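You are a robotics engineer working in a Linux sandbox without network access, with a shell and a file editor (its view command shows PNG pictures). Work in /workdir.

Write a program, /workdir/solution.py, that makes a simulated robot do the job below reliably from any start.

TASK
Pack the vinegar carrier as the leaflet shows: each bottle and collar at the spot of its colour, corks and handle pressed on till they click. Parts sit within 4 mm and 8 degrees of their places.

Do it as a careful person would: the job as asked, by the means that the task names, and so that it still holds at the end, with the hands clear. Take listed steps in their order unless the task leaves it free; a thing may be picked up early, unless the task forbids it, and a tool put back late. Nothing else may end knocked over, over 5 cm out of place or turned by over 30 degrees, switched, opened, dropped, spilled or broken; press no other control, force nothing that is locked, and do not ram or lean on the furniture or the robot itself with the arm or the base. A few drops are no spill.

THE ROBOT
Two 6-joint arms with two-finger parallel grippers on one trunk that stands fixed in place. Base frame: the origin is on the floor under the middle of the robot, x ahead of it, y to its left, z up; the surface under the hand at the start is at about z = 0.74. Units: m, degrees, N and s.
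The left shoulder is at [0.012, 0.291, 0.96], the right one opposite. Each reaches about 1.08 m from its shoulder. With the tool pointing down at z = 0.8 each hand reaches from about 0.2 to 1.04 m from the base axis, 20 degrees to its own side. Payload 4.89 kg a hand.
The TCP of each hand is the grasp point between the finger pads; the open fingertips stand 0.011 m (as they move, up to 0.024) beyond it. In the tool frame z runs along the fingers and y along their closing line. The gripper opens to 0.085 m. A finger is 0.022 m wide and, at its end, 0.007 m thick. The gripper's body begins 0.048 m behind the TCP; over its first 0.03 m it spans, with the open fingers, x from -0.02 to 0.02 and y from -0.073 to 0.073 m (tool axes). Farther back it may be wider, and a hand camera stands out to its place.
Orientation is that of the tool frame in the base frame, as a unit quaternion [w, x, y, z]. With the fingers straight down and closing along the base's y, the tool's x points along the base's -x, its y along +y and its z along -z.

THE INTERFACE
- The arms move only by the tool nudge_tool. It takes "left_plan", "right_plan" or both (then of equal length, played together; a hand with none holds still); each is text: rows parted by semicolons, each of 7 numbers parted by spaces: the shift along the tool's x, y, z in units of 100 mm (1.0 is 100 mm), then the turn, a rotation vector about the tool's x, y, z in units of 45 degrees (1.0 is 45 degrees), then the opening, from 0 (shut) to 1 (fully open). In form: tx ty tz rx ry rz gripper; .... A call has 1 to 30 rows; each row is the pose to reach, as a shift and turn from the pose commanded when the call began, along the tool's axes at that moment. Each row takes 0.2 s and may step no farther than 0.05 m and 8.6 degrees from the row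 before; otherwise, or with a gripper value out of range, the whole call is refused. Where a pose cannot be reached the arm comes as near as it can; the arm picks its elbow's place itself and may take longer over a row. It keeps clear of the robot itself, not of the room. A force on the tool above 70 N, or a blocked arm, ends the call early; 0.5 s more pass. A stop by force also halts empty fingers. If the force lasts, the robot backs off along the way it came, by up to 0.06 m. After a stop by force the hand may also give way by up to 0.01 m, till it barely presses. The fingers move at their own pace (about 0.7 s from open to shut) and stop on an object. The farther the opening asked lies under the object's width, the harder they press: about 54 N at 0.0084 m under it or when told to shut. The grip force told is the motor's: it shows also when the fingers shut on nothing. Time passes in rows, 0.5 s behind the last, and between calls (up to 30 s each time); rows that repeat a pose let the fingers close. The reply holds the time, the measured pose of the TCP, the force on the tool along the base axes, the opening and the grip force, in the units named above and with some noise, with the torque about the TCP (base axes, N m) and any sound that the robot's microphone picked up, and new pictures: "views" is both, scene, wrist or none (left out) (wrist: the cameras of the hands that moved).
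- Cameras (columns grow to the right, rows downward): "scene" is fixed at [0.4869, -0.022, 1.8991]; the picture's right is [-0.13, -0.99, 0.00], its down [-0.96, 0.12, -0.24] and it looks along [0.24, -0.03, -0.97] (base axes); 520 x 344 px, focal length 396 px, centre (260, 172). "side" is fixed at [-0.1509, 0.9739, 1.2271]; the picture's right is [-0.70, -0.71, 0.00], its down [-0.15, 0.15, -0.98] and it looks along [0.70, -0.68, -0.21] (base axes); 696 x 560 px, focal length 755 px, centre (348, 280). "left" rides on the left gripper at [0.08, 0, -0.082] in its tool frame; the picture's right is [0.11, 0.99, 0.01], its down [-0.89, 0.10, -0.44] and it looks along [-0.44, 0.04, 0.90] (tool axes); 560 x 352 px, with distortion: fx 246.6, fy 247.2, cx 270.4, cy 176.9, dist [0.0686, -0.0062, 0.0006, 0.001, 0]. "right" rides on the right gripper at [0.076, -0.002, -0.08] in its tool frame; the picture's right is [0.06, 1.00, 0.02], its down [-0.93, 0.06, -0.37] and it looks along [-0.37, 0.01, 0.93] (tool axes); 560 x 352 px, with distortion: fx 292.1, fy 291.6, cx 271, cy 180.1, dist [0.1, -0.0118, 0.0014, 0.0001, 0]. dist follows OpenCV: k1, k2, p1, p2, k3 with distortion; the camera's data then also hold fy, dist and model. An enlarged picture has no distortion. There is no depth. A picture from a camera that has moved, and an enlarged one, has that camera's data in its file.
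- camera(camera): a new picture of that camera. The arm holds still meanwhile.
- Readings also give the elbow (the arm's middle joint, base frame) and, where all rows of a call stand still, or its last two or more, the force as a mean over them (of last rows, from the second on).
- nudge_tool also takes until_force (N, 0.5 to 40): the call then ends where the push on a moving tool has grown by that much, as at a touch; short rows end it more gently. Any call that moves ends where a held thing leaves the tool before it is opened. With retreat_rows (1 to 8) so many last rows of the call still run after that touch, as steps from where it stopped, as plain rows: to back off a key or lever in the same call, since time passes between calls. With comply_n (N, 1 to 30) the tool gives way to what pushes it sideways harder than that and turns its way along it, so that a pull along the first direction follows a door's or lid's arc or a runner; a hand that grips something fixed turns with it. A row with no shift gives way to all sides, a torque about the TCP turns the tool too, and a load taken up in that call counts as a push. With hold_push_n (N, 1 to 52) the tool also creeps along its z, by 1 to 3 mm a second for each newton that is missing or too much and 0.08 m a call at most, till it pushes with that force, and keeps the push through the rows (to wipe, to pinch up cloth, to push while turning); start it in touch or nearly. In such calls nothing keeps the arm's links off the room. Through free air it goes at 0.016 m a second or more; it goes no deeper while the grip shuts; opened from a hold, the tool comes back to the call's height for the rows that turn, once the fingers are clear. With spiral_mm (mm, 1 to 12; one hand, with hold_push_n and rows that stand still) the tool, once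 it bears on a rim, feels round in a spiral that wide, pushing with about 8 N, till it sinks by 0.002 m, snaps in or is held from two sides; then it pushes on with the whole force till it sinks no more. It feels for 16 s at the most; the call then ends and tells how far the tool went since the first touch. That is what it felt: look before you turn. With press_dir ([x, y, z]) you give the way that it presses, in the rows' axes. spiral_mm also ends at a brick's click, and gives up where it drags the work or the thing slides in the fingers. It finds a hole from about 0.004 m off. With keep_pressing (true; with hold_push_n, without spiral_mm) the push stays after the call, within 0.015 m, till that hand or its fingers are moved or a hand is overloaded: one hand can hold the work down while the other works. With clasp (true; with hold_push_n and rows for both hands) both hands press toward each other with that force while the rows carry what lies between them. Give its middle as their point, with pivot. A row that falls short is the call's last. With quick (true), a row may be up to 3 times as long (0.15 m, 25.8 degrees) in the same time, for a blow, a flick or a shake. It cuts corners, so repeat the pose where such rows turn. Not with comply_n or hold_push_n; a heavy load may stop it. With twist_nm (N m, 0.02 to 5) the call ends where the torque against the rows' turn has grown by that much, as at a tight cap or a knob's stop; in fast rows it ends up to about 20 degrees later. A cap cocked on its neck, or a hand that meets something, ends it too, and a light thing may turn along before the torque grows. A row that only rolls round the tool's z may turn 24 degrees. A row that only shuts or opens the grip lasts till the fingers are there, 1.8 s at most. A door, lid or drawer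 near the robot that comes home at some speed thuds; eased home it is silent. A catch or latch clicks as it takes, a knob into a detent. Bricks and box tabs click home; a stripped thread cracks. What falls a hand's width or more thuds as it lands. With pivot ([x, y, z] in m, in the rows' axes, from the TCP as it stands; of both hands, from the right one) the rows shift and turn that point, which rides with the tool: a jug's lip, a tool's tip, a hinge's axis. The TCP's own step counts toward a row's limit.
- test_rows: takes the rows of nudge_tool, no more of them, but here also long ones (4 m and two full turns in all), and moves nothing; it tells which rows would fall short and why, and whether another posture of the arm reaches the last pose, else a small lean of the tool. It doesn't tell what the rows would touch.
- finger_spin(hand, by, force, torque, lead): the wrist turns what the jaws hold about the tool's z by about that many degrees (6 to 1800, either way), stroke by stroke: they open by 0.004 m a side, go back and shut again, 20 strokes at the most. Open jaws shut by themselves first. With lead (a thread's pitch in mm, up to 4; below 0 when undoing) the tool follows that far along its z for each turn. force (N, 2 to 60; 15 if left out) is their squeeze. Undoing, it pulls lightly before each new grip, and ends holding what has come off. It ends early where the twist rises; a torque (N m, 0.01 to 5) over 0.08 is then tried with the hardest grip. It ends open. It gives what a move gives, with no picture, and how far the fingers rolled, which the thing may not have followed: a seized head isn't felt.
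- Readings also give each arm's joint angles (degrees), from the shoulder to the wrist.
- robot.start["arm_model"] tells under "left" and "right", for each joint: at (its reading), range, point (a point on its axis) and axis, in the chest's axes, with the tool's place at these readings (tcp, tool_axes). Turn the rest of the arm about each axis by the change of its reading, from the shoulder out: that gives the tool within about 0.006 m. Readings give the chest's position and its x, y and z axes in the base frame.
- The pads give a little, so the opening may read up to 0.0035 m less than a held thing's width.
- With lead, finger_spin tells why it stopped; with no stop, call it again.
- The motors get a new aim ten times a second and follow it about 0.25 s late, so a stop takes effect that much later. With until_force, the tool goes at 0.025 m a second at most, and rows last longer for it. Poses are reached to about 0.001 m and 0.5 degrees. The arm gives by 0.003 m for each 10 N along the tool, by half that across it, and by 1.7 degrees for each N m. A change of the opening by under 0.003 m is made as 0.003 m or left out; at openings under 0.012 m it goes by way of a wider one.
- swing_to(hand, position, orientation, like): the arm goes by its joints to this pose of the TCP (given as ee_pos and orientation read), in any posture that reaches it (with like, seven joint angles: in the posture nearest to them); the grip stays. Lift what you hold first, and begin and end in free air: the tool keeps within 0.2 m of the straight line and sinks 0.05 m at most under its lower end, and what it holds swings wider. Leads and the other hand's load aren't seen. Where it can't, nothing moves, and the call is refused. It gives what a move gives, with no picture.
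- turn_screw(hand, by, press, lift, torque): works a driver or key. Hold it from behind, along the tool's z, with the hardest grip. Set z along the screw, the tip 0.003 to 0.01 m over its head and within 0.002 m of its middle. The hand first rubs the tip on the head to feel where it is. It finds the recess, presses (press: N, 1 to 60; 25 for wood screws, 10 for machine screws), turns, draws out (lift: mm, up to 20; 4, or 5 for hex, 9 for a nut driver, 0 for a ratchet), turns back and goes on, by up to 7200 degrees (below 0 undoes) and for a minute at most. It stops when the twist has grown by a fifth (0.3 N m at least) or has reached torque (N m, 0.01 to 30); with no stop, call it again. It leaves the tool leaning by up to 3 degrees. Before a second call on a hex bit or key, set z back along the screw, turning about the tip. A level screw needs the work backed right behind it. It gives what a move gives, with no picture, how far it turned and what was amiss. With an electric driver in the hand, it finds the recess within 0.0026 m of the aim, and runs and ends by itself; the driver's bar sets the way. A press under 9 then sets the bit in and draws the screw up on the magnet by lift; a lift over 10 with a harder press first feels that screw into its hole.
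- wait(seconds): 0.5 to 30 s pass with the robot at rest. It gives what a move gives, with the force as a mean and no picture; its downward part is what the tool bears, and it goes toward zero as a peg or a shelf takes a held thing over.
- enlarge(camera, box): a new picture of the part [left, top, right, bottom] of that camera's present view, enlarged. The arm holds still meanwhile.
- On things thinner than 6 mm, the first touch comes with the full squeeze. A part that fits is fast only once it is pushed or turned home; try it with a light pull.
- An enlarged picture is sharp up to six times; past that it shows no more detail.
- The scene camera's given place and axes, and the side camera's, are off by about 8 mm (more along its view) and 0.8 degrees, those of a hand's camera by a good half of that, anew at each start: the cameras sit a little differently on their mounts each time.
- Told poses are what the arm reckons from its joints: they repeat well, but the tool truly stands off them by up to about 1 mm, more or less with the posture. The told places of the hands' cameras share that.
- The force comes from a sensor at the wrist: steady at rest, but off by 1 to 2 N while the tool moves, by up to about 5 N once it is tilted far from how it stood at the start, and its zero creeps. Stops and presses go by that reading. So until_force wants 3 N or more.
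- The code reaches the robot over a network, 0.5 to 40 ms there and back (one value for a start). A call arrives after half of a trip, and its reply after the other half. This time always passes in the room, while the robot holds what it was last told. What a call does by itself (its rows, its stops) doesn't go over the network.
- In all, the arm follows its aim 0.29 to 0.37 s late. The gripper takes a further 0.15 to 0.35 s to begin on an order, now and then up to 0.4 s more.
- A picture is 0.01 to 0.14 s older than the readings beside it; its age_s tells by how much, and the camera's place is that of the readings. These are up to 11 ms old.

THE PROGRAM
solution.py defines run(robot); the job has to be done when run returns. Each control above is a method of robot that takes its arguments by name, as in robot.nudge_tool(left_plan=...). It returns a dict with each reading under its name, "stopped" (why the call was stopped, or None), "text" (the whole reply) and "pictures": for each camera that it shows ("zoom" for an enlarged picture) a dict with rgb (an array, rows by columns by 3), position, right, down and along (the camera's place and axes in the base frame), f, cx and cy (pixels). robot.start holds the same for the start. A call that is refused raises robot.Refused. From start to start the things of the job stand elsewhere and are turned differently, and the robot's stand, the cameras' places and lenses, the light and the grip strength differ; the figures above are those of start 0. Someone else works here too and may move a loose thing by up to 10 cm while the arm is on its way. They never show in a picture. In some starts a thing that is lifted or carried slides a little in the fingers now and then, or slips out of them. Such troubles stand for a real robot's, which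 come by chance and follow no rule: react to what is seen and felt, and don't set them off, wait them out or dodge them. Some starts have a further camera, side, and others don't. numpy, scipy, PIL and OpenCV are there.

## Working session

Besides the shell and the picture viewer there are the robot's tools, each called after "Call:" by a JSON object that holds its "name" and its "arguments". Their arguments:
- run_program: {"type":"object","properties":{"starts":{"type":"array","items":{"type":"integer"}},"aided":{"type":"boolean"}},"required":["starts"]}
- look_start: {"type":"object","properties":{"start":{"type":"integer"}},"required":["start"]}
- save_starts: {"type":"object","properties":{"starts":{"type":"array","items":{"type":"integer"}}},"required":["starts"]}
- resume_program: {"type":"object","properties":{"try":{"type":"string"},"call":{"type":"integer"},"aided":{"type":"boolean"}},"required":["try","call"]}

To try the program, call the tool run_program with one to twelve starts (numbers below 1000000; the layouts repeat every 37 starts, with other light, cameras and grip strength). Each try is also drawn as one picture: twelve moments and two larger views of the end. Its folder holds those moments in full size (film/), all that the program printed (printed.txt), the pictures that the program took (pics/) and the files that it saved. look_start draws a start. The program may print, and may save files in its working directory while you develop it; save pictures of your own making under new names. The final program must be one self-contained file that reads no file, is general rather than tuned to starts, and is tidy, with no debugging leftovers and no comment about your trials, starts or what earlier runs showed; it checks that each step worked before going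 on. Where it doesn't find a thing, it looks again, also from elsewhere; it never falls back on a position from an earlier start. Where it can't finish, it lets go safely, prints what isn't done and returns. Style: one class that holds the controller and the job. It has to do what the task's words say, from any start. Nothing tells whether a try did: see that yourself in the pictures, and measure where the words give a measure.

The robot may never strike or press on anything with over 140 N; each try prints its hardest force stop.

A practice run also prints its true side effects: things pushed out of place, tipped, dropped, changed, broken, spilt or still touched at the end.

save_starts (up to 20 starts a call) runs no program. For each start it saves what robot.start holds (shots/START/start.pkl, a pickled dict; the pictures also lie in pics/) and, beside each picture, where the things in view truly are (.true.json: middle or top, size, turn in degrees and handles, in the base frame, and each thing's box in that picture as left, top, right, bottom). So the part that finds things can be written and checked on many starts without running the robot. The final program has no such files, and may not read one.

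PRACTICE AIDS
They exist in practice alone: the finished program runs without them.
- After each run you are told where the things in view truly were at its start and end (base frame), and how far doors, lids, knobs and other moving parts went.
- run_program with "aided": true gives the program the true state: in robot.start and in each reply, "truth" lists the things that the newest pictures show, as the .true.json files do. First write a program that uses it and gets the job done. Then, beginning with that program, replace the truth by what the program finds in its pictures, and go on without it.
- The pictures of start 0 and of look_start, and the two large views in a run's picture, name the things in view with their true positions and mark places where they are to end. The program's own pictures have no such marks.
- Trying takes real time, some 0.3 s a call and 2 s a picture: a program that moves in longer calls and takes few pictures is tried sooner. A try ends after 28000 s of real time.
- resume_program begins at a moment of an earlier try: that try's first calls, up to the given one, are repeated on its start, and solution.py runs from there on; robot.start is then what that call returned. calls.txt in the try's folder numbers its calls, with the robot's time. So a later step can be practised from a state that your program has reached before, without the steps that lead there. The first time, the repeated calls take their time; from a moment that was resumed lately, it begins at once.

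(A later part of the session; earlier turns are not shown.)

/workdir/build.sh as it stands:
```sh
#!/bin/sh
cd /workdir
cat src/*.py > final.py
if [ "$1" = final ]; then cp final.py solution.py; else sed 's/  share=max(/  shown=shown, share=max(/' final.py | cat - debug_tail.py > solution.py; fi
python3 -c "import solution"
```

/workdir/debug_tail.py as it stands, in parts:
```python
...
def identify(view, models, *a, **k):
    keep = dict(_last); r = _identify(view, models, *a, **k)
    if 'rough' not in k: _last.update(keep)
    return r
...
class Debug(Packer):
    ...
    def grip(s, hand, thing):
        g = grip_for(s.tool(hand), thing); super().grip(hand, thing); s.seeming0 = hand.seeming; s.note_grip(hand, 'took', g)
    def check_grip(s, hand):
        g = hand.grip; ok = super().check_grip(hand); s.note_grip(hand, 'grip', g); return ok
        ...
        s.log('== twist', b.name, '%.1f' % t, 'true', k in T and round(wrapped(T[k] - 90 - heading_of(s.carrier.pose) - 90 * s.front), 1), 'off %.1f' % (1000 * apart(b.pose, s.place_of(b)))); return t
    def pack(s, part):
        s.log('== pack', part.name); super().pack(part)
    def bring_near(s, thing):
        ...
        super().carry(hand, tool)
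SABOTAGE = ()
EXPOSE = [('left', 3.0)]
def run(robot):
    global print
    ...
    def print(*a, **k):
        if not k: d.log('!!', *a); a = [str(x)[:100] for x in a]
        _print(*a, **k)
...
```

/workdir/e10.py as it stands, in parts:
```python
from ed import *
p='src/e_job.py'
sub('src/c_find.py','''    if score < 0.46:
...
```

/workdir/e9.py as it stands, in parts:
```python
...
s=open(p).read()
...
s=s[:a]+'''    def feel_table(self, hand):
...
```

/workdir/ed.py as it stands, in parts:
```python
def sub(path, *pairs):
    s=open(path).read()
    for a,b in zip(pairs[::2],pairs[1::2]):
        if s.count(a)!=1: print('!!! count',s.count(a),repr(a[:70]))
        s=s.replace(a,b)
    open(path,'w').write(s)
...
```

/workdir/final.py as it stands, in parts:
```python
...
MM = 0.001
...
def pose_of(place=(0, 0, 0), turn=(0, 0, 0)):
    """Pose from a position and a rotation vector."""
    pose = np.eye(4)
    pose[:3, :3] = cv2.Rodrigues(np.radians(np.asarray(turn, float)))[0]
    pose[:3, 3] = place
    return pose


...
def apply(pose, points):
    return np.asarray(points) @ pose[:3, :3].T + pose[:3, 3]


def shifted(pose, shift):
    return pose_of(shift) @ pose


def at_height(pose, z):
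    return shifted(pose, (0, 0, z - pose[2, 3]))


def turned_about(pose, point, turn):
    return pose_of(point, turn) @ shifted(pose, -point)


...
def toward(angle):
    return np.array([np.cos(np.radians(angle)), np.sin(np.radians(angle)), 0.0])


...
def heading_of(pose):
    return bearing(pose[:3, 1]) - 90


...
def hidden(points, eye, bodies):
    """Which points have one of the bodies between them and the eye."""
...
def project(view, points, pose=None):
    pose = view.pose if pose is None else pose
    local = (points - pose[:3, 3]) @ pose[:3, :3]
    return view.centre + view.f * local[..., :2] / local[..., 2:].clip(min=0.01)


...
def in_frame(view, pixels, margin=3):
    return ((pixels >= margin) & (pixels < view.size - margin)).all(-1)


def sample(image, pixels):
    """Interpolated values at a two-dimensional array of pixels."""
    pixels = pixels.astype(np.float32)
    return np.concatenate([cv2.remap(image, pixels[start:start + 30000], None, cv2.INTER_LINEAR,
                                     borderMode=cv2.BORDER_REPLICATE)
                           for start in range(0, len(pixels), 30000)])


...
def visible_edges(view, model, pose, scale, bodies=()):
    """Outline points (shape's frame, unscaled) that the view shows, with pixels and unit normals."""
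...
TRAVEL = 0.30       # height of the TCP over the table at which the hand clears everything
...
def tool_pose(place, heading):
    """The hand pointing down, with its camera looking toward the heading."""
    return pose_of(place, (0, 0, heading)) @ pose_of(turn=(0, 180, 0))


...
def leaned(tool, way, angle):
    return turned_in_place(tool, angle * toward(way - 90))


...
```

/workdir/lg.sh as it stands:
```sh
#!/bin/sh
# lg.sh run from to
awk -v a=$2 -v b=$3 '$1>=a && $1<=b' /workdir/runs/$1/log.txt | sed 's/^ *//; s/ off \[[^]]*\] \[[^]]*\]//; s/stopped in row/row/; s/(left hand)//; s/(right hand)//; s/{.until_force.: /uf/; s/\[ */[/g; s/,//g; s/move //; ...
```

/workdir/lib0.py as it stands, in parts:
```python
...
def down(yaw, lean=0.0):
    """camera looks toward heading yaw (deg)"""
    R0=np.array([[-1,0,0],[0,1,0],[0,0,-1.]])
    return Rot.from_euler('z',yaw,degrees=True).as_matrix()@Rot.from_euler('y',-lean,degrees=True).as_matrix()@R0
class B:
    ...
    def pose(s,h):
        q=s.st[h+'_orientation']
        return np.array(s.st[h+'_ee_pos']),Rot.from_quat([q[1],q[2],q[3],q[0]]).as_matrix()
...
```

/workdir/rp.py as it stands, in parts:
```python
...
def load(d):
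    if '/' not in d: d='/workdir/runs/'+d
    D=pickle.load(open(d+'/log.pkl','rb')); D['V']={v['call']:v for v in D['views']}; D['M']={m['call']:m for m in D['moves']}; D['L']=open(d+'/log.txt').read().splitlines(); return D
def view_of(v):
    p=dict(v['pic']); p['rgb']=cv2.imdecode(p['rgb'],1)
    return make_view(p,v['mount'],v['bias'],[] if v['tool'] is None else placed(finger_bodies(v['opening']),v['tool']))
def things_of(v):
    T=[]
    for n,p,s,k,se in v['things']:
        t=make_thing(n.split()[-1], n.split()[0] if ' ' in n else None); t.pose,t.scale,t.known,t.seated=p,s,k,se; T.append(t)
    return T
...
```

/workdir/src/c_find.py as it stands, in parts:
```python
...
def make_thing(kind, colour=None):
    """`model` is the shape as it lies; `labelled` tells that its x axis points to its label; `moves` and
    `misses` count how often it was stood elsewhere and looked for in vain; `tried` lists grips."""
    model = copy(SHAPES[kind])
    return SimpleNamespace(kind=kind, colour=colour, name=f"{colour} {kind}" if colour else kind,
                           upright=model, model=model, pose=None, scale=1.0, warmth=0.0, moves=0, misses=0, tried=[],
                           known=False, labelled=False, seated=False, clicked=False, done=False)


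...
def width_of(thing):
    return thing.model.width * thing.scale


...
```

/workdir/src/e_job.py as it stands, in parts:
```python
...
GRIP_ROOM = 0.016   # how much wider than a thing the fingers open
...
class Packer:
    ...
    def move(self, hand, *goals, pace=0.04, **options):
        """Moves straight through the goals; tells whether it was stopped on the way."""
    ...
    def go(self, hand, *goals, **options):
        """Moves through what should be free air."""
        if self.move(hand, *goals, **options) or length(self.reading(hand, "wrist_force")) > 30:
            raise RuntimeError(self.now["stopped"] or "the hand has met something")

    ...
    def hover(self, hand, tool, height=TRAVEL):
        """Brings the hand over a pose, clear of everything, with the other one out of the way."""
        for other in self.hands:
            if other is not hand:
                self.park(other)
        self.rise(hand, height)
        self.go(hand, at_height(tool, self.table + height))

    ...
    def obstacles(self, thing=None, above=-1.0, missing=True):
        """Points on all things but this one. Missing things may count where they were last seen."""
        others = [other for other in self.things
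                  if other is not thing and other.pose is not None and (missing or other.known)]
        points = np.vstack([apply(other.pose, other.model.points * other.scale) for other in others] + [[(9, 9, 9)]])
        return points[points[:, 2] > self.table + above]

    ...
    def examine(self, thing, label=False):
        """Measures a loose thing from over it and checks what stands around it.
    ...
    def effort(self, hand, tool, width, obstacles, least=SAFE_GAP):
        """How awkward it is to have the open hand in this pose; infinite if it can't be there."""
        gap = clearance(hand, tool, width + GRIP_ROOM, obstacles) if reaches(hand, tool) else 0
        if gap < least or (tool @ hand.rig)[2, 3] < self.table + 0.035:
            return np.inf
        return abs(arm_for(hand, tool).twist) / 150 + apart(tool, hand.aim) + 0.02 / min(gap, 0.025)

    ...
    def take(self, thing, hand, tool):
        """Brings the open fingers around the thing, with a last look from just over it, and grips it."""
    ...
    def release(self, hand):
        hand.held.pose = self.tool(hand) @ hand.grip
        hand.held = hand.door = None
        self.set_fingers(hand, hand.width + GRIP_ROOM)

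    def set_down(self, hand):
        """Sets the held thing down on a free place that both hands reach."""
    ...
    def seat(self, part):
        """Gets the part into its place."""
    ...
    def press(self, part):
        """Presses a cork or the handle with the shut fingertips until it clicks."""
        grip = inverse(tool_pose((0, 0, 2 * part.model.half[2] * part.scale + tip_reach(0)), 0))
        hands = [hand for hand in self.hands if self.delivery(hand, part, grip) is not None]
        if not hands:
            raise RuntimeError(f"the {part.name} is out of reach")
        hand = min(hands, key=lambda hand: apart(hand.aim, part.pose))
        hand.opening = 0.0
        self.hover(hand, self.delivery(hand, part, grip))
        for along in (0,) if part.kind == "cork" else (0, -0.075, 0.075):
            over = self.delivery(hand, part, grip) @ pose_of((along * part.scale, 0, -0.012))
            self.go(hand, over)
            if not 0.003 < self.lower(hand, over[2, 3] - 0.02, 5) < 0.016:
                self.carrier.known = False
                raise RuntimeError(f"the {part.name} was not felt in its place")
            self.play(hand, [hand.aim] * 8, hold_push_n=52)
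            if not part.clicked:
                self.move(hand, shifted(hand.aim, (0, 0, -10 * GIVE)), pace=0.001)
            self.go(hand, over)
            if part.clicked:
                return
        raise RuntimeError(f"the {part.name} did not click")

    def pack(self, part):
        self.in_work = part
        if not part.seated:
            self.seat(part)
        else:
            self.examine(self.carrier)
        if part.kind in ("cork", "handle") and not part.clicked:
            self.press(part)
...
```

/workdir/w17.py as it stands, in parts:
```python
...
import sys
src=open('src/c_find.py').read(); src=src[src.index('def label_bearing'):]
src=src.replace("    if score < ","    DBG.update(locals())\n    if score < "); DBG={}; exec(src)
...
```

Call:
{"name": "run_program", "arguments": {"starts": [105,133,134,136], "aided": true}}

```text
start 105: the program ran to its end; ended at 892 s after 634 calls; force stops 0; side effects: none; picture: runs/035_start105/film.png
truly, at the start (base frame, m): bottle carrier middle [0.742, 0.208, 0.849], turned 107.0 degrees; raspberry vinegar bottle middle [0.584, 0.44, 0.824], turned 176.0 degrees; red neck collar middle [0.688, -0.038, 0.745], turned -80.0 degrees; tarragon vinegar bottle middle [0.532, 0.374, 0.824], turned -135.0 degrees; green neck collar middle [0.756, -0.068, 0.745], turned -130.0 degrees; honey vinegar bottle middle [0.81, 0.421, 0.824], turned -82.0 degrees; yellow neck collar middle [0.66, -0.212, 0.745], turned -170.0 degrees; cork stopper middle [0.903, 0.201, 0.751], turned -20.0 degrees; cork stopper middle [0.57, -0.133, 0.751], turned -98.0 degrees; cork stopper middle [0.532, 0.138, 0.751], turned 170.0 degrees; oak handle middle [0.876, 0.015, 0.745], turned -84.0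 degrees
truly, at the end (base frame, m): bottle carrier middle [0.649, 0.158, 0.849], turned 119.0 degrees; raspberry vinegar bottle middle [0.68, 0.103, 0.833], turned 120.0 degrees; red neck collar middle [0.68, 0.103, 0.889], turned 41.0 degrees; tarragon vinegar bottle middle [0.65, 0.158, 0.833], turned 118.0 degrees; green neck collar middle [0.65, 0.157, 0.889], turned -46.0 degrees; honey vinegar bottle middle [0.62, 0.214, 0.833], turned 118.0 degrees; yellow neck collar middle [0.62, 0.214, 0.889], turned -58.0 degrees; cork stopper middle [0.68, 0.103, 0.918], turned -76.0 degrees; cork stopper middle [0.62, 0.214, 0.918], turned 3.0 degrees; cork stopper middle [0.65, 0.158, 0.918], turned 124.0 degrees; oak handle middle [0.649, 0.158, 0.953], turned -61.0 degrees
Setback: the fingers do not get around the green collar
Setback: stopped in row 4 (left hand): the held thing left the tool; the commanded pose is now the m
Setback: stopped in row 6 (left hand): the held thing left the tool; the commanded pose is now the m
Setback: the handle did not click
Setback: the handle did not click
Setback: the handle did not click
Setback: the handle did not click
Setback: the handle did not click
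Setback: the handle did not click
Setback: the handle did not click
Setback: the handle did not click
Setback: the handle did not click
Setback: the handle did not click
Not done: handle.
off 0.8/1 1.2/-1 2.4/-1 0.3 1.4 2.3 0.6 1.1 2.3 0.6 T180
calls 634 clock 892.0 cpu 43 ('left', 3.0) carrier

start 133: the program ran to its end; ended at 660 s after 473 calls; force stops 0; side effects: none; picture: runs/035_start133/film.png
truly, at the start (base frame, m): bottle carrier middle [0.852, 0.222, 0.862], turned 155.0 degrees; raspberry vinegar bottle middle [0.923, 0.311, 0.836], turned -168.0 degrees; red neck collar middle [0.835, -0.166, 0.752], turned -104.0 degrees; tarragon vinegar bottle middle [0.724, 0.366, 0.836], turned -67.0 degrees; green neck collar middle [0.964, -0.216, 0.752], turned -173.0 degrees; honey vinegar bottle middle [0.878, 0.459, 0.836], turned 101.0 degrees; yellow neck collar middle [0.841, -0.01, 0.752], turned 145.0 degrees; cork stopper middle [0.604, -0.201, 0.758], turned 116.0 degrees; cork stopper middle [0.743, -0.05, 0.758], turned -114.0 degrees; cork stopper middle [0.884, 0.043, 0.758], turned 156.0 degrees; oak handle middle [0.95, -0.028, 0.752], turned -86.0 degrees
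truly, at the end (base frame, m): bottle carrier middle [0.66, 0.135, 0.862], turned 155.0 degrees; raspberry vinegar bottle middle [0.72, 0.107, 0.844], turned 155.0 degrees; red neck collar middle [0.721, 0.107, 0.904], turned -130.0 degrees; tarragon vinegar bottle middle [0.662, 0.136, 0.844], turned 155.0 degrees; green neck collar middle [0.662, 0.136, 0.904], turned 158.0 degrees; honey vinegar bottle middle [0.6, 0.164, 0.844], turned 154.0 degrees; yellow neck collar middle [0.6, 0.164, 0.904], turned 100.0 degrees; cork stopper middle [0.662, 0.136, 0.935], turned 80.0 degrees; cork stopper middle [0.72, 0.107, 0.935], turned -114.0 degrees; cork stopper middle [0.6, 0.164, 0.935], turned 146.0 degrees; oak handle middle [0.66, 0.135, 0.972], turned -25.0 degrees
The carrier is packed.
off 0.5/0 2.3/0 1.0/-1 0.8 2.3 T3 1.0 0.6 2.3 1.1 0.5
calls 473 clock 660.3 cpu 33 ('left', 3.0) carrier bottle handle

start 134: the program ran to its end; ended at 960 s after 753 calls; force stops 0; side effects: none; picture: runs/035_start134/film.png
truly, at the start (base frame, m): bottle carrier middle [0.856, 0.181, 0.847], turned -152.0 degrees; raspberry vinegar bottle middle [0.845, 0.43, 0.823], turned -91.0 degrees; red neck collar middle [0.902, -0.24, 0.744], turned 106.0 degrees; tarragon vinegar bottle middle [0.817, 0.311, 0.823], turned -51.0 degrees; green neck collar middle [0.716, -0.123, 0.744], turned 92.0 degrees; honey vinegar bottle middle [0.738, 0.297, 0.823], turned -53.0 degrees; yellow neck collar middle [0.754, -0.026, 0.744], turned 78.0 degrees; cork stopper middle [0.613, 0.039, 0.75], turned 38.0 degrees; cork stopper middle [0.689, -0.333, 0.75], turned 138.0 degrees; cork stopper middle [1.008, -0.007, 0.75], turned -85.0 degrees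; oak handle middle [0.927, -0.061, 0.744], turned -89.0 degrees
truly, at the end (base frame, m): bottle carrier middle [0.6, 0.135, 0.847], turned -165.0 degrees; raspberry vinegar bottle middle [0.661, 0.152, 0.831], turned -163.0 degrees; red neck collar middle [0.661, 0.152, 0.887], turned 118.0 degrees; tarragon vinegar bottle middle [0.6, 0.135, 0.831], turned -165.0 degrees; green neck collar middle [0.6, 0.135, 0.887], turned 117.0 degrees; honey vinegar bottle middle [0.538, 0.12, 0.831], turned -163.0 degrees; yellow neck collar middle [0.539, 0.12, 0.887], turned 14.0 degrees; cork stopper middle [0.661, 0.152, 0.916], turned -13.0 degrees; cork stopper middle [0.538, 0.12, 0.916], turned 158.0 degrees; cork stopper middle [0.6, 0.135, 0.916], turned -83.0 degrees; oak handle middle [0.6, 0.135, 0.951], turned -165.0 degrees
Setback: no grip gets the yellow bottle to its place
Setback: the yellow collar has left the fingers
The carrier is packed.
off 0.9/2 0.8/0 2.2/2 0.5 0.1 1.7 0.6 0.5 2.2 0.4
calls 753 clock 960.0 cpu 60 ('left', 3.0) carrier bottle bottle bottle bottle bottle bottle bottle bottle

start 136: the program ran to its end; ended at 692 s after 528 calls; force stops 0; side effects: none; picture: runs/035_start136/film.png
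truly, at the start (base frame, m): bottle carrier middle [0.781, 0.121, 0.852], turned -177.0 degrees; raspberry vinegar bottle middle [0.802, 0.261, 0.825], turned -166.0 degrees; red neck collar middle [0.783, -0.224, 0.741], turned -22.0 degrees; tarragon vinegar bottle middle [0.728, 0.419, 0.825], turned 38.0 degrees; green neck collar middle [0.751, -0.307, 0.741], turned -115.0 degrees; honey vinegar bottle middle [0.564, 0.356, 0.825], turned -154.0 degrees; yellow neck collar middle [0.794, -0.059, 0.741], turned 131.0 degrees; cork stopper middle [1.015, 0.148, 0.748], turned 40.0 degrees; cork stopper middle [0.567, 0.119, 0.748], turned 111.0 degrees; cork stopper middle [0.646, 0.019, 0.748], turned -171.0 degrees; oak handle middle [0.871, -0.078, 0.741], turned 105.0 degrees
truly, at the end (base frame, m): bottle carrier middle [0.692, 0.12, 0.852], turned 132.0 degrees; raspberry vinegar bottle middle [0.737, 0.07, 0.834], turned 129.0 degrees; red neck collar middle [0.737, 0.07, 0.894], turned -11.0 degrees; tarragon vinegar bottle middle [0.691, 0.12, 0.834], turned 131.0 degrees; green neck collar middle [0.691, 0.12, 0.894], turned -162.0 degrees; honey vinegar bottle middle [0.648, 0.171, 0.834], turned 132.0 degrees; yellow neck collar middle [0.648, 0.171, 0.894], turned 69.0 degrees; cork stopper middle [0.648, 0.171, 0.925], turned 1.0 degrees; cork stopper middle [0.691, 0.12, 0.925], turned 63.0 degrees; cork stopper middle [0.737, 0.07, 0.925], turned 111.0 degrees; oak handle middle [0.692, 0.12, 0.963], turned 132.0 degrees
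Setback: the red collar has moved
The carrier is packed.
off 0.3/-3 1.0/-1 1.6/0 0.8 1.2 1.8 0.3 1.0 1.6 0.7
calls 528 clock 691.5 cpu 52 ('left', 3.0) carrier bottle bottle bottle
```

```bash
cd /workdir && grep "!!" runs/035_start105/log.txt | head -4 | cut -c1-100; N=$(grep "held thing left" runs/035_start105/log.txt | tail -1 | awk '{print $1}'); ./lg.sh 035_start105 $((N-12)) $((N+48))
```

```text
224 326.4 !! Setback: the fingers do not get around the green collar
387 535.7 !! Setback: stopped in row 4 (left hand): the held thing left the tool; the commanded pose
405 563.9 !! Setback: stopped in row 6 (left hand): the held thing left the tool; the commanded pose
450 632.0 !! Setback: the handle did not click
393 M scene handle True sup 1.00/1.00 sh 1.00 [871.5 17.2 737. ] d [-7.9 -0.2] err [-5.5 1.2 0.1] tilt 0 yaw 0.2
394 l 18 [825.1 42.9 1036.6] F [0.5 0.3 1.3] op 40.0/40.3 g 0.0 
395 M left handle True sup 0.99/0.98 sh 1.00 [877.4 15.4 737. ] d [-2.1 -1.4] err [0.4 -0.6 0.1] tilt 0 yaw -0.3
397 l 8 [874.6 38.9 1035.9] F [-0.2 -0.1 0.3] op 40.0/40.3 g 0.1 
398 l 6 [875. 38.6 802.8] F [0.4 -0.2 0.9] op 40.0/40.3 g 0.0 
399 M left handle True sup 0.84/0.61 sh 1.00 [876.9 16.1 737. ] d [-0.5 0.7] err [-0.1 0.1 0.1] tilt 0 yaw -0.3
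400 l 2 [874.1 40. 783.5] F [0.4 0.1 0.7] op 40.0/40.3 g 0.0 
401 l 5 [874.2 39.3 763.6] F [0.0 0.3 1.3] op 40.0/40.3 g 0.0 uf6} 
402 l 3 [874.2 39.3 763.4] F [0.2 0.5 1.1] op 24.4/0.0 g 26.7 
403 took handle sup 0.92/0.89 sh 0.62 [-23. 0.3 18.4] d [0.3 0.3 -0.2] raw [0. 0. 0.] 0.0 err [-0.3 0.4 0.1] tilt 0 yaw -0.5
404 l 4 [827.7 55.2 813. ] F [0.3 -0.2 0.0] op 24.4/0.0 g 26.2 
405 l 6 [827. 54.6 1036.6] F [0.4 0.6 0.9] op 0.0/0.0 g 21.6 thud row 6 : the held thing left the tool 
405 !! Setback: row 6 : the held thing left the tool; the commanded pose is now the measured one
406 l 3 [827. 54.6 1036.5] F [0.2 0.1 0.6] op 0.0/0.0 g 21.8 
407 l 3 [827. 54.6 1036.6] F [0.5 0.4 0.5] op 40.0/40.3 g 0.1 
407 == pack handle
408 l 17 [319.4 498.2 1119.5] F [0.0 0.0 0.7] op 40.0/40.3 g 0.1 
409 ** moved oak handle [783. 24. 745.] by 93 tilt 180
410 M scene handle True sup 0.96/0.91 sh 1.00 [779.9 23.6 737. ] d [-5.5 -0.8] err [-3.1 -0.4 0.1] tilt 180 yaw 0.6
411 l 16 [732.3 52.4 1036.6] F [0.3 0.3 0.6] op 40.0/40.3 g 0.1 
412 M left handle True sup 0.97/0.93 sh 1.00 [783.7 23.2 737. ] d [-1.7 -0.8] err [0.7 -0.8 0.1] tilt 180 yaw 0.2
414 l 16 [320.1 499. 1119.6] F [0.6 0.1 0.7] op 40.0/40.3 g 0.1 
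415 r 16 [782.5 -3.2 1036.4] F [1.0 -1.0 1.7] op 40.5/40.3 g 0.1 
416 r 6 [782.7 -2.6 801.6] F [0.5 -0.8 1.5] op 40.5/40.3 g 0.0 
417 M right handle True sup 1.00/1.00 sh 0.67 [783.8 24.2 737. ] d [0.1 1. ] err [0.8 0.2 0.1] tilt 180 yaw -0.0
418 r 2 [782.8 -2.8 783.4] F [1.0 -0.4 2.0] op 40.5/40.3 g 0.1 
419 r 5 [783.1 -2.7 763.9] F [0.9 -1.1 1.9] op 40.5/40.3 g 0.0 uf6} 
420 r 3 [783.1 -2.8 763.9] F [0.7 -0.8 1.7] op 24.4/0.0 g 26.7 
421 took handle sup 0.96/0.95 sh 0.54 [-26.4 0.3 18.8] d [0.5 0.3 -0. ] raw [0. 0. 0.] 0.0 err [0.7 -0.4 0.1] tilt 180 yaw 0.2
422 r 2 [783.5 -2.6 813.5] F [0.5 -0.8 1.1] op 24.4/0.0 g 26.7 
423 r 6 [782.6 -3.4 1036.9] F [0.3 -0.9 1.0] op 24.4/0.0 g 27.1 
424 r 6 [577.3 63. 1037.1] F [0.5 -0.6 1.2] op 24.4/0.0 g 26.4 
425 grip handle sup 0.93/0.92 sh 0.54 [-27.2 0.2 19.3] d [-0.8 -0.1 0.4] raw [-0.8 -0.1 0.5] 1.2 err [-0.1 -0.2 0.9] tilt 178 yaw 0.2
426 M right carrier True sup 0.81/0.56 sh 0.63 [638.1 162.3 737. ] d [0.5 0.4] err [1.1 0.3 0.1] tilt 0 yaw 0.2
427 r 6 [650.8 138.2 1036.7] F [0.3 -1.0 0.9] op 24.4/0.0 g 26.8 
428 r 3 [651. 138.3 992.1] F [0.5 -0.9 1.1] op 24.4/0.0 g 26.8 
429 r 10 [651.2 138.4 980.6] F [0.7 -0.9 1.2] op 24.4/0.0 g 26.9 uf4} 
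430 r 5 [651.3 138.3 972.5] F [0.0 -1.8 8.8] op 24.4/0.0 g 26.5 uf10} 
431 r 3 [651.3 138.2 972.5] F [0.6 -0.6 1.6] op 40.5/40.3 g 0.0 
432 r 2 [651.1 138.1 1035.7] F [0.8 -1.0 1.2] op 40.5/40.3 g 0.1 
433 r 1 [651.2 138.1 1035.7] F [1.0 -0.8 1.2] op 40.5/40.3 g 0.2 
434 M right handle True sup 0.92/0.86 sh 0.98 [637.6 162.4 944.4] d [-0.2 0.4] err [0.6 0.4 -0.5] tilt 180 yaw 0.2
435 r 1 [638. 162.1 1036.5] F [0.5 -0.9 1.8] op 0.0/0.0 g 18.7 
436 r 1 [638.1 162.2 995.9] F [0.7 -1.2 2.0] op 0.0/0.0 g 19.5 
437 r 5 [637.9 162.3 985.6] F [0.9 -0.9 2.8] op 0.0/0.0 g 18.8 uf5} row 5 : touch 
438 r 8 [637.9 162.3 985.3] F [-3.8 -5.3 52.4] op 0.0/0.0 g 17.0 {'hold_push_n': 52} 
439 r 3 [637.8 162.3 985.3] F [-2.8 -4.0 56.0] op 0.0/0.0 g 16.7 
440 r 1 [637.9 162.3 985.6] F [2.1 0.3 6.3] op 0.0/0.0 g 18.7 
441 r 2 [600.3 228.4 994. ] F [0.6 -0.6 1.6] op 0.0/0.0 g 18.9 
442 r 5 [600.7 228.2 985.5] F [0.8 -0.8 2.3] op 0.0/0.0 g 18.8 uf5} row 5 : touch 
443 r 8 [600.6 228.3 985.2] F [-2.4 -4.2 52.1] op 0.0/0.0 g 17.2 {'hold_push_n': 52} 
444 r 3 [600.7 228.4 985.2] F [-2.8 -4.8 57.5] op 0.0/0.0 g 17.3 
445 r 1 [601.2 228.6 985.5] F [1.2 -1.0 5.7] op 0.0/0.0 g 18.9 
446 r 4 [675.1 95.1 994. ] F [0.4 -1.0 1.7] op 0.0/0.0 g 18.8 
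447 r 5 [675.2 95.3 985.6] F [0.4 -0.4 2.6] op 0.0/0.0 g 19.0 uf5} row 5 : touch 
448 r 8 [675.6 95.4 985.3] F [-4.6 -4.9 51.8] op 0.0/0.0 g 16.7 {'hold_push_n': 52} 
449 r 3 [675.6 95.4 985.2] F [-3.6 -3.9 57.1] op 0.0/0.0 g 17.0 
450 r 1 [675.5 95.6 985.6] F [2.2 -1.3 5.7] op 0.0/0.0 g 17.4 
450 !! Setback: the handle did not click
450 == pack handle
451 r 2 [675.4 95.7 1034.7] F [0.7 -1.0 1.5] op 0.0/0.0 g 18.8 
452 r 16 [319.5 -418.8 1120.4] F [0.8 -0.3 1.7] op 0.0/0.0 g 18.4 
453 l 11 [581.3 185.2 1036.5] F [0.5 0.4 0.6] op 27.9/28.2 g 0.2 
```

```bash
cd /workdir && python3 - <<'EOF'
from rp import *
D=load('035_start105')
# right-hand views of the handle before and after the fall
ks=[]
for v in D['views']:
    if v['cam']=='right' and v['call']<380:
        h=[t for t in things_of(v) if t.kind=='handle'][0]; w=view_of(v); e=visible_edges(w,h.model,h.pose,h.scale)
        if e.share>0.45: ks.append((np.median(e.density),v['call']))
print(sorted(ks)[-6:])
k=[c for _,c in sorted(ks)[-2:]]
ims=[cv2.resize((view_of(D['V'][c]).rgb*1.4).clip(0,255).astype(np.uint8),(700,440),interpolation=cv2.INTER_CUBIC) for c in k+[417,434]]
cv2.imwrite('v/s5.png',np.vstack([np.hstack(ims[:2]),np.hstack(ims[2:])])[...,::-1])
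EOF
grep -h "handle" runs/0*/log.txt | grep "\*\* moved" | grep -v "tilt 0$" | cut -c1-100 | head -30; echo; grep -c "oak handle" runs/0*/log.txt | grep -v ":0" | wc -l; for d in runs/0*; do [ -f $d/log.txt ] && awk -v d=$d '/== pack/{p=$5} /Setback/ && p=="handle"{print d, $1, $5,$6,$7,$8,$9,$10,$11,$12,$13,$14}' $d/log.txt | head -3; done
```

```text
[(np.float64(557.9582395165829), 353), (np.float64(609.8765332648671), 185), (np.float64(659.1046725783467), 228), (np.float64(661.2689559078126), 219), (np.float64(715.46202234624), 67), (np.float64(865.396127568803), 64)]
459 568.5 ** moved oak handle [724.  42. 947.] by 112 tilt 33
465 577.1 ** moved oak handle [728.  48. 945.] by 7 tilt 5
347 475.4 ** moved oak handle [ 612.   27. 1005.] by 400 tilt 17
409 571.2 ** moved oak handle [783.  24. 745.] by 93 tilt 180

9
runs/023_start84 442 the handle does not go to its place  
runs/025_start118 364 stopped in row 8 (right hand): the held thing left
runs/035_start105 387 stopped in row 4 (left hand): the held thing left
runs/035_start105 405 stopped in row 6 (left hand): the held thing left
runs/035_start105 450 the handle did not click     
```

View /workdir/v/s5.png

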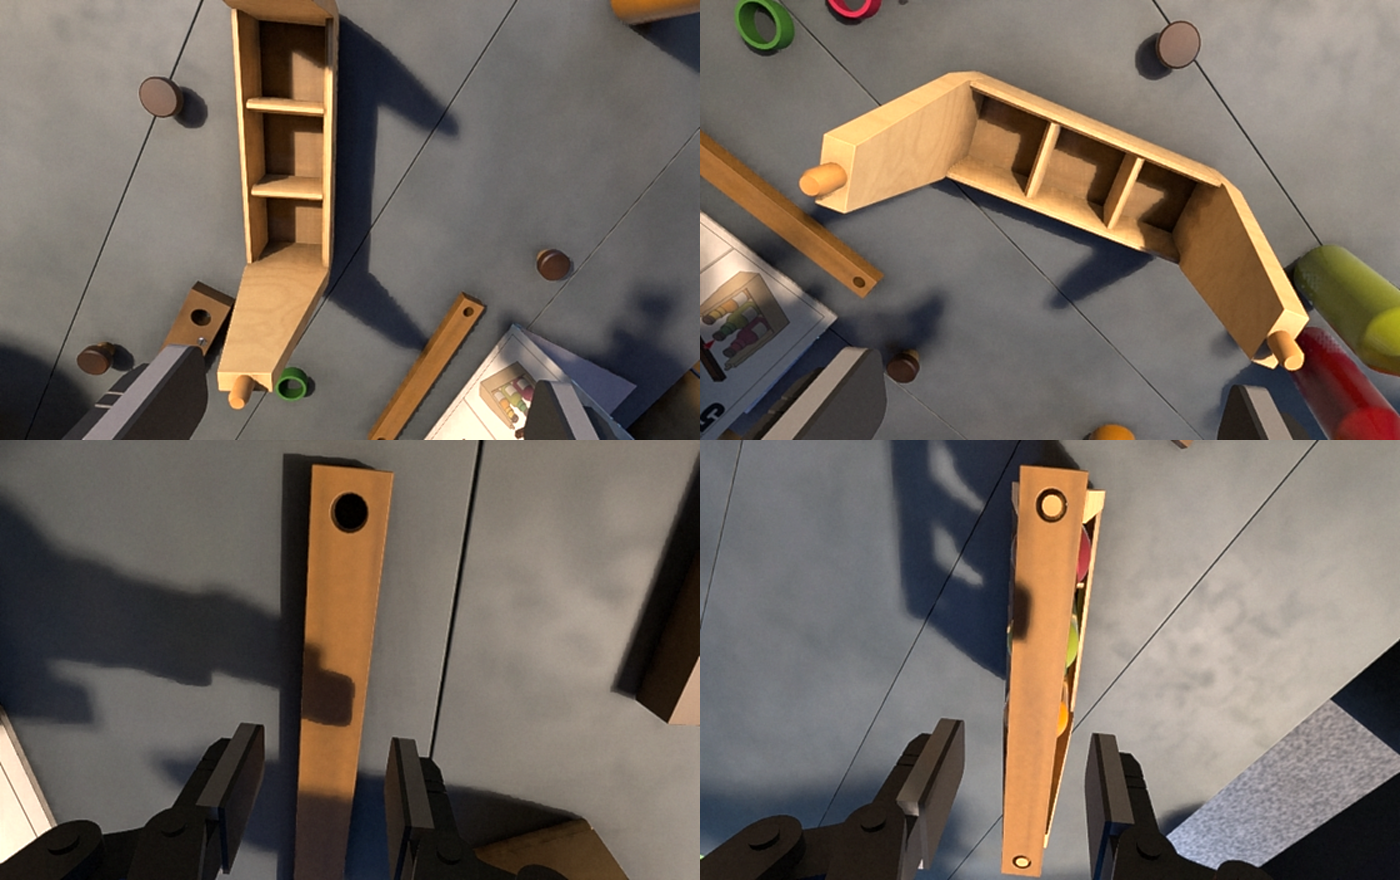

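```bash
cd /workdir && cat > w23.py <<'EOF'
from rp import *
def patch(w,t,end):
    g=np.stack(np.meshgrid(np.linspace(-14,14,140),np.linspace(-14,14,140)),-1)
    pts=np.concatenate([g+(end*96.5,0),np.full((140,140,1),16)],-1)*MM*t.scale
    px=project(w,apply(t.pose,pts))
    if not in_frame(w,px).all() or hidden(apply(t.pose,pts[70,70])[None],w.pose[:3,3],w.blinds)[0]: return None
    a=sample(w.rgb,px).astype(float); return (a*150/np.percentile(a,90)).clip(0,255).astype(np.uint8)
rows=[]
for d in ['035_start105','033_start95','033_start96','033_start97','033_start98','033_start99']:
    D=load(d); row=[]
    for l in D['L']:
        if 'measure' in l and 'handle True' in l and 'scene' not in l:
            c=int(l.split()[0]); v=D['V'][c]; w=view_of(v); t=[t for t in things_of(v) if t.kind=='handle'][0]
            if t.pose[2,3]>0.8: continue
            t.pose=identify(w,[t.model],[t.scale],t.pose,0.02,[]).pose
            for end in (-1,1):
                p=patch(w,t,end)
                if p is not None: cv2.putText(p,'%d %s'%(c,l.split('tilt')[1][:4]),(2,12),0,0.4,(255,255,255)); row.append(p)
    row=row[-9:]; rows.append(np.hstack(row+[np.zeros((140,140,3),np.uint8)]*(9-len(row))))
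cv2.imwrite('v/s6.png',np.vstack(rows)[...,::-1])
EOF
python3 w23.py
```

```text
(no output)
```

View /workdir/v/s6.png

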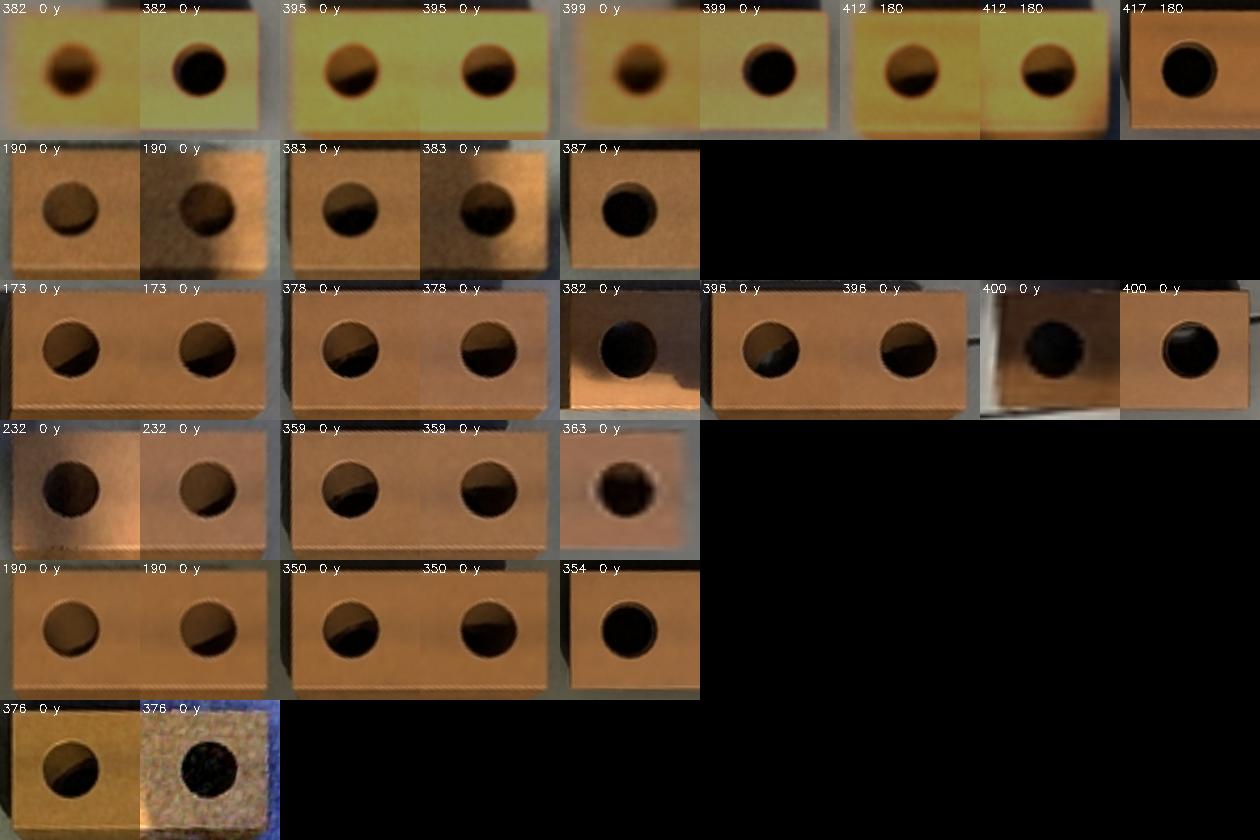

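```bash
cd /workdir && grep -l "did not click" runs/0[2-3]*/log.txt; grep -A14 "M right handle True\|measure .* handle True" runs/033_start98/log.txt | tail -12 | cut -c1-170; sed -n 1,100p src/a_shapes.py
```

```text
runs/035_start105/log.txt
368 499.4   move r 3 [629.4 111.3 987.3] off [-0.3 -0.1  3.4] [ 0.   0.1 -0. ] F [0.0, 0.6, -0.2] op 40.5/40.9 g 0.0    
--
371 501.5 measure right handle True sup 0.93/0.89 sh 1.00 [654.2 112.6 958. ] d [-0.3  0. ] err [ 0.2 -0.4 -0.7] tilt 0 yaw -0.0
372 503.2   move r 1 [ 654.1  112.5 1044.6] off [-0.4 -0.  -1. ] [-0.2 -0.3 -0.1] F [-0.2, 0.5, 0.3] op 0.0/0.0 g 54.2    
373 504.2   move r 1 [ 654.1  112.7 1010.3] off [-0.4  0.2 -0.3] [-0.2 -0.2 -0.1] F [-0.3, 0.1, -0.1] op 0.0/0.0 g 54.3    
374 505.7   move r 5 [654.  112.7 999.7] off [-0.4  0.1  9.1] [-0.2 -0.2 -0.1] F [-0.5, 0.6, 1.5] op 0.0/0.0 g 54.4 {'until_force': 5}  stopped in row 5 (right hand): tou
375 508.1   move r 8 [654.4 112.8 998.2] off [ 0.1  0.2 -1.5] [ 0.5 -0.3 -0. ] F [-4.9, -3.8, 51.3] op 0.0/0.0 g 70.1 {'hold_push_n': 52} snap  
376 509.0   move r 1 [654.6 112.9 998.4] off [  0.1   0.4 -12.2] [-0.1 -0.  -0.1] F [0.2, 0.2, 2.8] op 0.0/0.0 g 69.3    
377 510.1   move r 2 [ 654.6  111.9 1044.9] off [ 0.  -1.  -0.7] [-0.1  0.1 -0. ] F [-0.2, 0.5, -0.5] op 0.0/0.0 g 54.3    
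378 514.0   move r 16 [ 322.4 -421.3 1119.5] off [ 2.4 -1.3 -0.5] [0.2 0.1 0.5] F [-0.1, 0.4, -0.6] op 0.0/0.0 g 54.0    
378 514.0 !! The carrier is packed.
379 514.0 !! calls 379 clock 514.0 cpu 27
"""Packs the vinegar carrier: bottles, collars, corks, handle.

Things are found by fitting their outlines to the edges in the pictures: first in the
scene camera, then from close by in the hand cameras, whose mounts are measured on the
carrier. Lengths are in metres and angles in degrees; a pose is a 4 x 4 matrix.
"""
from contextlib import suppress
from copy import copy
from itertools import islice, permutations, product
from types import SimpleNamespace

import cv2
import numpy as np
from scipy.spatial import ConvexHull, cKDTree
from scipy.spatial.transform import Rotation

MM = 0.001
COLOURS = ("red", "green", "yellow")

# Proportions of the kit; its common scale is measured at each start.
FLOOR, WALL, POST_TOP, PEG_TOP = 8 * MM, 61 * MM, 204.5 * MM, 221 * MM
CELL_PITCH, POST_AT = 62 * MM, 96.5 * MM
BOTTLE_RADIUS, BOTTLE_HEIGHT, COLLAR_SEAT = 26 * MM, 172 * MM, 134 * MM
LABEL_RADIUS, LABEL_HEIGHTS, LABEL_ARC = 26.5 * MM, (56 * MM, 98 * MM), 112
CORK_STEM = 16 * MM


# ---------------------------------------------------------------- poses

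def pose_of(place=(0, 0, 0), turn=(0, 0, 0)):
    """Pose from a position and a rotation vector."""
    pose = np.eye(4)
    pose[:3, :3] = cv2.Rodrigues(np.radians(np.asarray(turn, float)))[0]
    pose[:3, 3] = place
    return pose


def inverse(pose):
    return np.linalg.inv(pose)


def apply(pose, points):
    return np.asarray(points) @ pose[:3, :3].T + pose[:3, 3]


def shifted(pose, shift):
    return pose_of(shift) @ pose


def at_height(pose, z):
    return shifted(pose, (0, 0, z - pose[2, 3]))


def turned_about(pose, point, turn):
    return pose_of(point, turn) @ shifted(pose, -point)


def turned_in_place(pose, turn):
    return turned_about(pose, pose[:3, 3], turn)


def turn_of(pose):
    return Rotation.from_matrix(pose[:3, :3]).as_rotvec(degrees=True)


def bearing(vector):
    return float(np.degrees(np.arctan2(vector[1], vector[0])))


def toward(angle):
    return np.array([np.cos(np.radians(angle)), np.sin(np.radians(angle)), 0.0])


def wrapped(angle, period=360):
    return (angle + period / 2) % period - period / 2


def heading_of(pose):
    return bearing(pose[:3, 1]) - 90


def tilt_of(pose):
    return float(np.degrees(np.arccos(np.clip(pose[2, 2], -1, 1))))


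def length(vectors):
    return np.linalg.norm(vectors, axis=-1)


def apart(a, b):
    """Level distance between two poses."""
    return float(length(a[:2, 3] - b[:2, 3]))


def unit(vectors):
    return vectors / (length(vectors)[..., None] + 1e-12)


def grid(xs, ys):
    return np.array([(x, y, 0.0) for x in xs for y in ys])
```

```bash
cd /workdir && python3 - <<'EOF'
from ed import sub
sub('src/e_job.py','''        raise RuntimeError(f"the {part.name} did not click")

    def pack(self, part):
        self.in_work = part
        if not part.seated:
            self.seat(part)
        else:
            self.examine(self.carrier)
''','''        part.balked = True
        raise RuntimeError(f"the {part.name} did not click")

    def try_handle(self, handle):
        """Pulls lightly at a handle that hasn't clicked. If it is loose, it is taken off and
        turned over, for its faces look alike but only one of them catches."""
        yaw, pinch = heading_of(handle.pose), apply(handle.pose, (0, 0, 0.019))
        choices = [(hand, leaned(tool_pose(pinch - 0.028 * toward(way), way), way, -45))
                   for hand in self.hands for way in (yaw, yaw + 180)]
        efforts = [self.effort(*choice, width_of(handle), self.obstacles(handle)) for choice in choices]
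        if min(efforts) == np.inf:
            return
        hand, tool = choices[np.argmin(efforts)]
        self.take(handle, hand, tool)
        handle.balked = False
        if self.move(hand, shifted(hand.aim, (0, 0, 0.02)), pace=0.001, until_force=6):
            self.go(hand, at_height(hand.aim, tool[2, 3]), pace=0.003)
            self.release(hand)
            handle.clicked = True
        else:
            handle.seated = False
            self.carrier.model.cargo.pop()
            self.turn_over(hand, handle)

    def turn_over(self, giver, handle):
        """Holds the handle upright for the other hand, which takes it from the other side and lays it down."""
        taker, way = next(hand for hand in self.hands if hand is not giver), -90 * giver.side
        back = pose_of((0, 0, -0.07))
        self.hover(giver, leaned(tool_pose((0.55, 0, 0), way), way, 45), TRAVEL + 0.12)
        self.check_grip(giver)
        handle.pose, taker.opening = self.tool(giver) @ giver.grip, giver.width + GRIP_ROOM
        middle = apply(handle.pose, handle.model.middle * handle.scale)
        tool = shifted(turned_about(giver.aim, middle, 180 * handle.pose[:3, 0]), (0, 0, 0.056))
        self.go(taker, tool @ back)
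        self.go(taker, tool, pace=0.01, until_force=6)
        self.grip(taker, handle)
        self.release(giver)
        self.go(giver, giver.aim @ back, pace=0.015)
        self.set_down(taker)

    def pack(self, part):
        self.in_work = part
        if part.seated:
            self.examine(self.carrier)
        if part.balked and part is self.handle:
            self.try_handle(part)
        if not part.seated:
            self.seat(part)
''')
sub('src/c_find.py','''`tried` lists grips."""''','''`tried` lists grips;
    `balked` tells that it was pressed without a click."""''','clicked=False, done=False','clicked=False, balked=False, done=False')
sub('debug_tail.py','''    def pack(s, part):
''','''    def press(s, part):
        if FLIP and part is s.handle and 'flip' not in s.brought:
            s.brought.append('flip'); part.balked = True; raise RuntimeError('skipped')
        super().press(part)
    def pack(s, part):
''','''SABOTAGE = ()
''','''SABOTAGE = ()
FLIP = True
''')
EOF
sed -i "s/^EXPOSE = .*/EXPOSE = [('none', 1.0)]/" debug_tail.py && ./build.sh; grep -h -A2 "took .*bottle\|took carrier" runs/033_start9[5-9]/log.txt | grep move | sed 's/.*F \[//; s/\].*//' | awk '{print $3}' | sort -n | tr '\n' ' '
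```

```text
-7.6 -6.8 -6.4 -6.1 -6.1 -6.0 -5.8 -5.3 -5.1 -5.1 -5.1 -5.0 -4.9 -4.9 -4.8 -4.6 -4.3 -4.3 -4.0 -3.8 -3.5 -3.5 -3.5 -3.5 -3.4 -3.3 -3.3 -3.2 -3.0 -3.0 -3.0 -2.9 -2.8 -2.4 -2.3 -2.2 -1.9 -1.6 
```

Call:
{"name": "run_program", "arguments": {"starts": [135,137], "aided": true}}

```text
start 135: the program ran to its end; ended at 541 s after 398 calls; force stops 0; side effects: none; picture: runs/036_start135/film.png
truly, at the start (base frame, m): bottle carrier middle [0.654, 0.113, 0.86], turned 3.0 degrees; raspberry vinegar bottle middle [0.641, 0.206, 0.834], turned -84.0 degrees; red neck collar middle [0.483, -0.263, 0.753], turned -44.0 degrees; tarragon vinegar bottle middle [0.577, 0.393, 0.834], turned 81.0 degrees; green neck collar middle [0.662, -0.045, 0.753], turned -9.0 degrees; honey vinegar bottle middle [0.87, 0.276, 0.834], turned -45.0 degrees; yellow neck collar middle [0.541, -0.061, 0.753], turned -12.0 degrees; cork stopper middle [0.816, 0.029, 0.76], turned -30.0 degrees; cork stopper middle [0.535, 0.175, 0.76], turned -84.0 degrees; cork stopper middle [0.54, -0.013, 0.76], turned 111.0 degrees; oak handle middle [0.787, -0.127, 0.753], turned -90.0 degrees; leaflet middle [0.962, -0.251, 0.886], turned -88.0 degrees
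truly, at the end (base frame, m): bottle carrier middle [0.655, 0.113, 0.86], turned 3.0 degrees; raspberry vinegar bottle middle [0.591, 0.111, 0.843], turned 3.0 degrees; red neck collar middle [0.591, 0.111, 0.9], turned -68.0 degrees; tarragon vinegar bottle middle [0.654, 0.114, 0.843], turned 8.0 degrees; green neck collar middle [0.654, 0.114, 0.9], turned -26.0 degrees; honey vinegar bottle middle [0.719, 0.117, 0.843], turned 3.0 degrees; yellow neck collar middle [0.718, 0.117, 0.9], turned -100.0 degrees; cork stopper middle [0.591, 0.111, 0.93], turned -46.0 degrees; cork stopper middle [0.719, 0.117, 0.93], turned -61.0 degrees; cork stopper middle [0.654, 0.114, 0.93], turned 83.0 degrees; oak handle middle [0.655, 0.113, 0.966], turned -177.0 degrees
Setback: the red collar has moved
The carrier is packed.
off 1.6/0 1.4/5 0.5/0 1.8 1.7 1.6 1.6 1.4 0.5 0.3
calls 398 clock 540.5 cpu 37 ('none', 1.0)

start 137: the program ran to its end; ended at 690 s after 512 calls; force stops 0; side effects: none; picture: runs/036_start137/film.png
truly, at the start (base frame, m): bottle carrier middle [0.779, 0.166, 0.852], turned 169.0 degrees; raspberry vinegar bottle middle [0.743, 0.479, 0.826], turned 61.0 degrees; red neck collar middle [0.806, -0.189, 0.746], turned -94.0 degrees; tarragon vinegar bottle middle [0.638, 0.279, 0.826], turned -105.0 degrees; green neck collar middle [0.699, 0.061, 0.746], turned 166.0 degrees; honey vinegar bottle middle [0.789, 0.308, 0.826], turned -166.0 degrees; yellow neck collar middle [0.756, -0.209, 0.746], turned 157.0 degrees; cork stopper middle [0.468, -0.136, 0.752], turned 83.0 degrees; cork stopper middle [0.864, -0.214, 0.752], turned -91.0 degrees; cork stopper middle [0.573, 0.029, 0.752], turned 145.0 degrees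; oak handle middle [0.842, -0.008, 0.746], turned -60.0 degrees
truly, at the end (base frame, m): bottle carrier middle [0.599, 0.151, 0.852], turned -179.0 degrees; raspberry vinegar bottle middle [0.663, 0.152, 0.835], turned -179.0 degrees; red neck collar middle [0.664, 0.152, 0.892], turned -98.0 degrees; tarragon vinegar bottle middle [0.599, 0.152, 0.835], turned -179.0 degrees; green neck collar middle [0.599, 0.152, 0.892], turned -70.0 degrees; honey vinegar bottle middle [0.535, 0.151, 0.835], turned -180.0 degrees; yellow neck collar middle [0.536, 0.151, 0.892], turned 153.0 degrees; cork stopper middle [0.663, 0.152, 0.921], turned 63.0 degrees; cork stopper middle [0.535, 0.151, 0.921], turned -95.0 degrees; cork stopper middle [0.599, 0.152, 0.921], turned 116.0 degrees; oak handle middle [0.552, -0.008, 0.85], turned 90.0 degrees
Setback: skipped
Setback: there is no free place for the handle
Setback: there is no free place for the handle
Setback: there is no free place for the handle
Setback: there is no free place for the handle
Setback: there is no free place for the handle
Setback: there is no free place for the handle
Setback: there is no free place for the handle
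Setback: there is no free place for the handle
Setback: there is no free place for the handle
Setback: there is no free place for the handle
Setback: there is no free place for the handle
Not done: handle.
off 0.3/0 1.0/0 0.7/-1 1.3 1.2 1.4 T3 0.7 1.2 0.9 197.4 T90
calls 512 clock 689.8 cpu 39 ('none', 1.0) carrier bottle bottle flip
```

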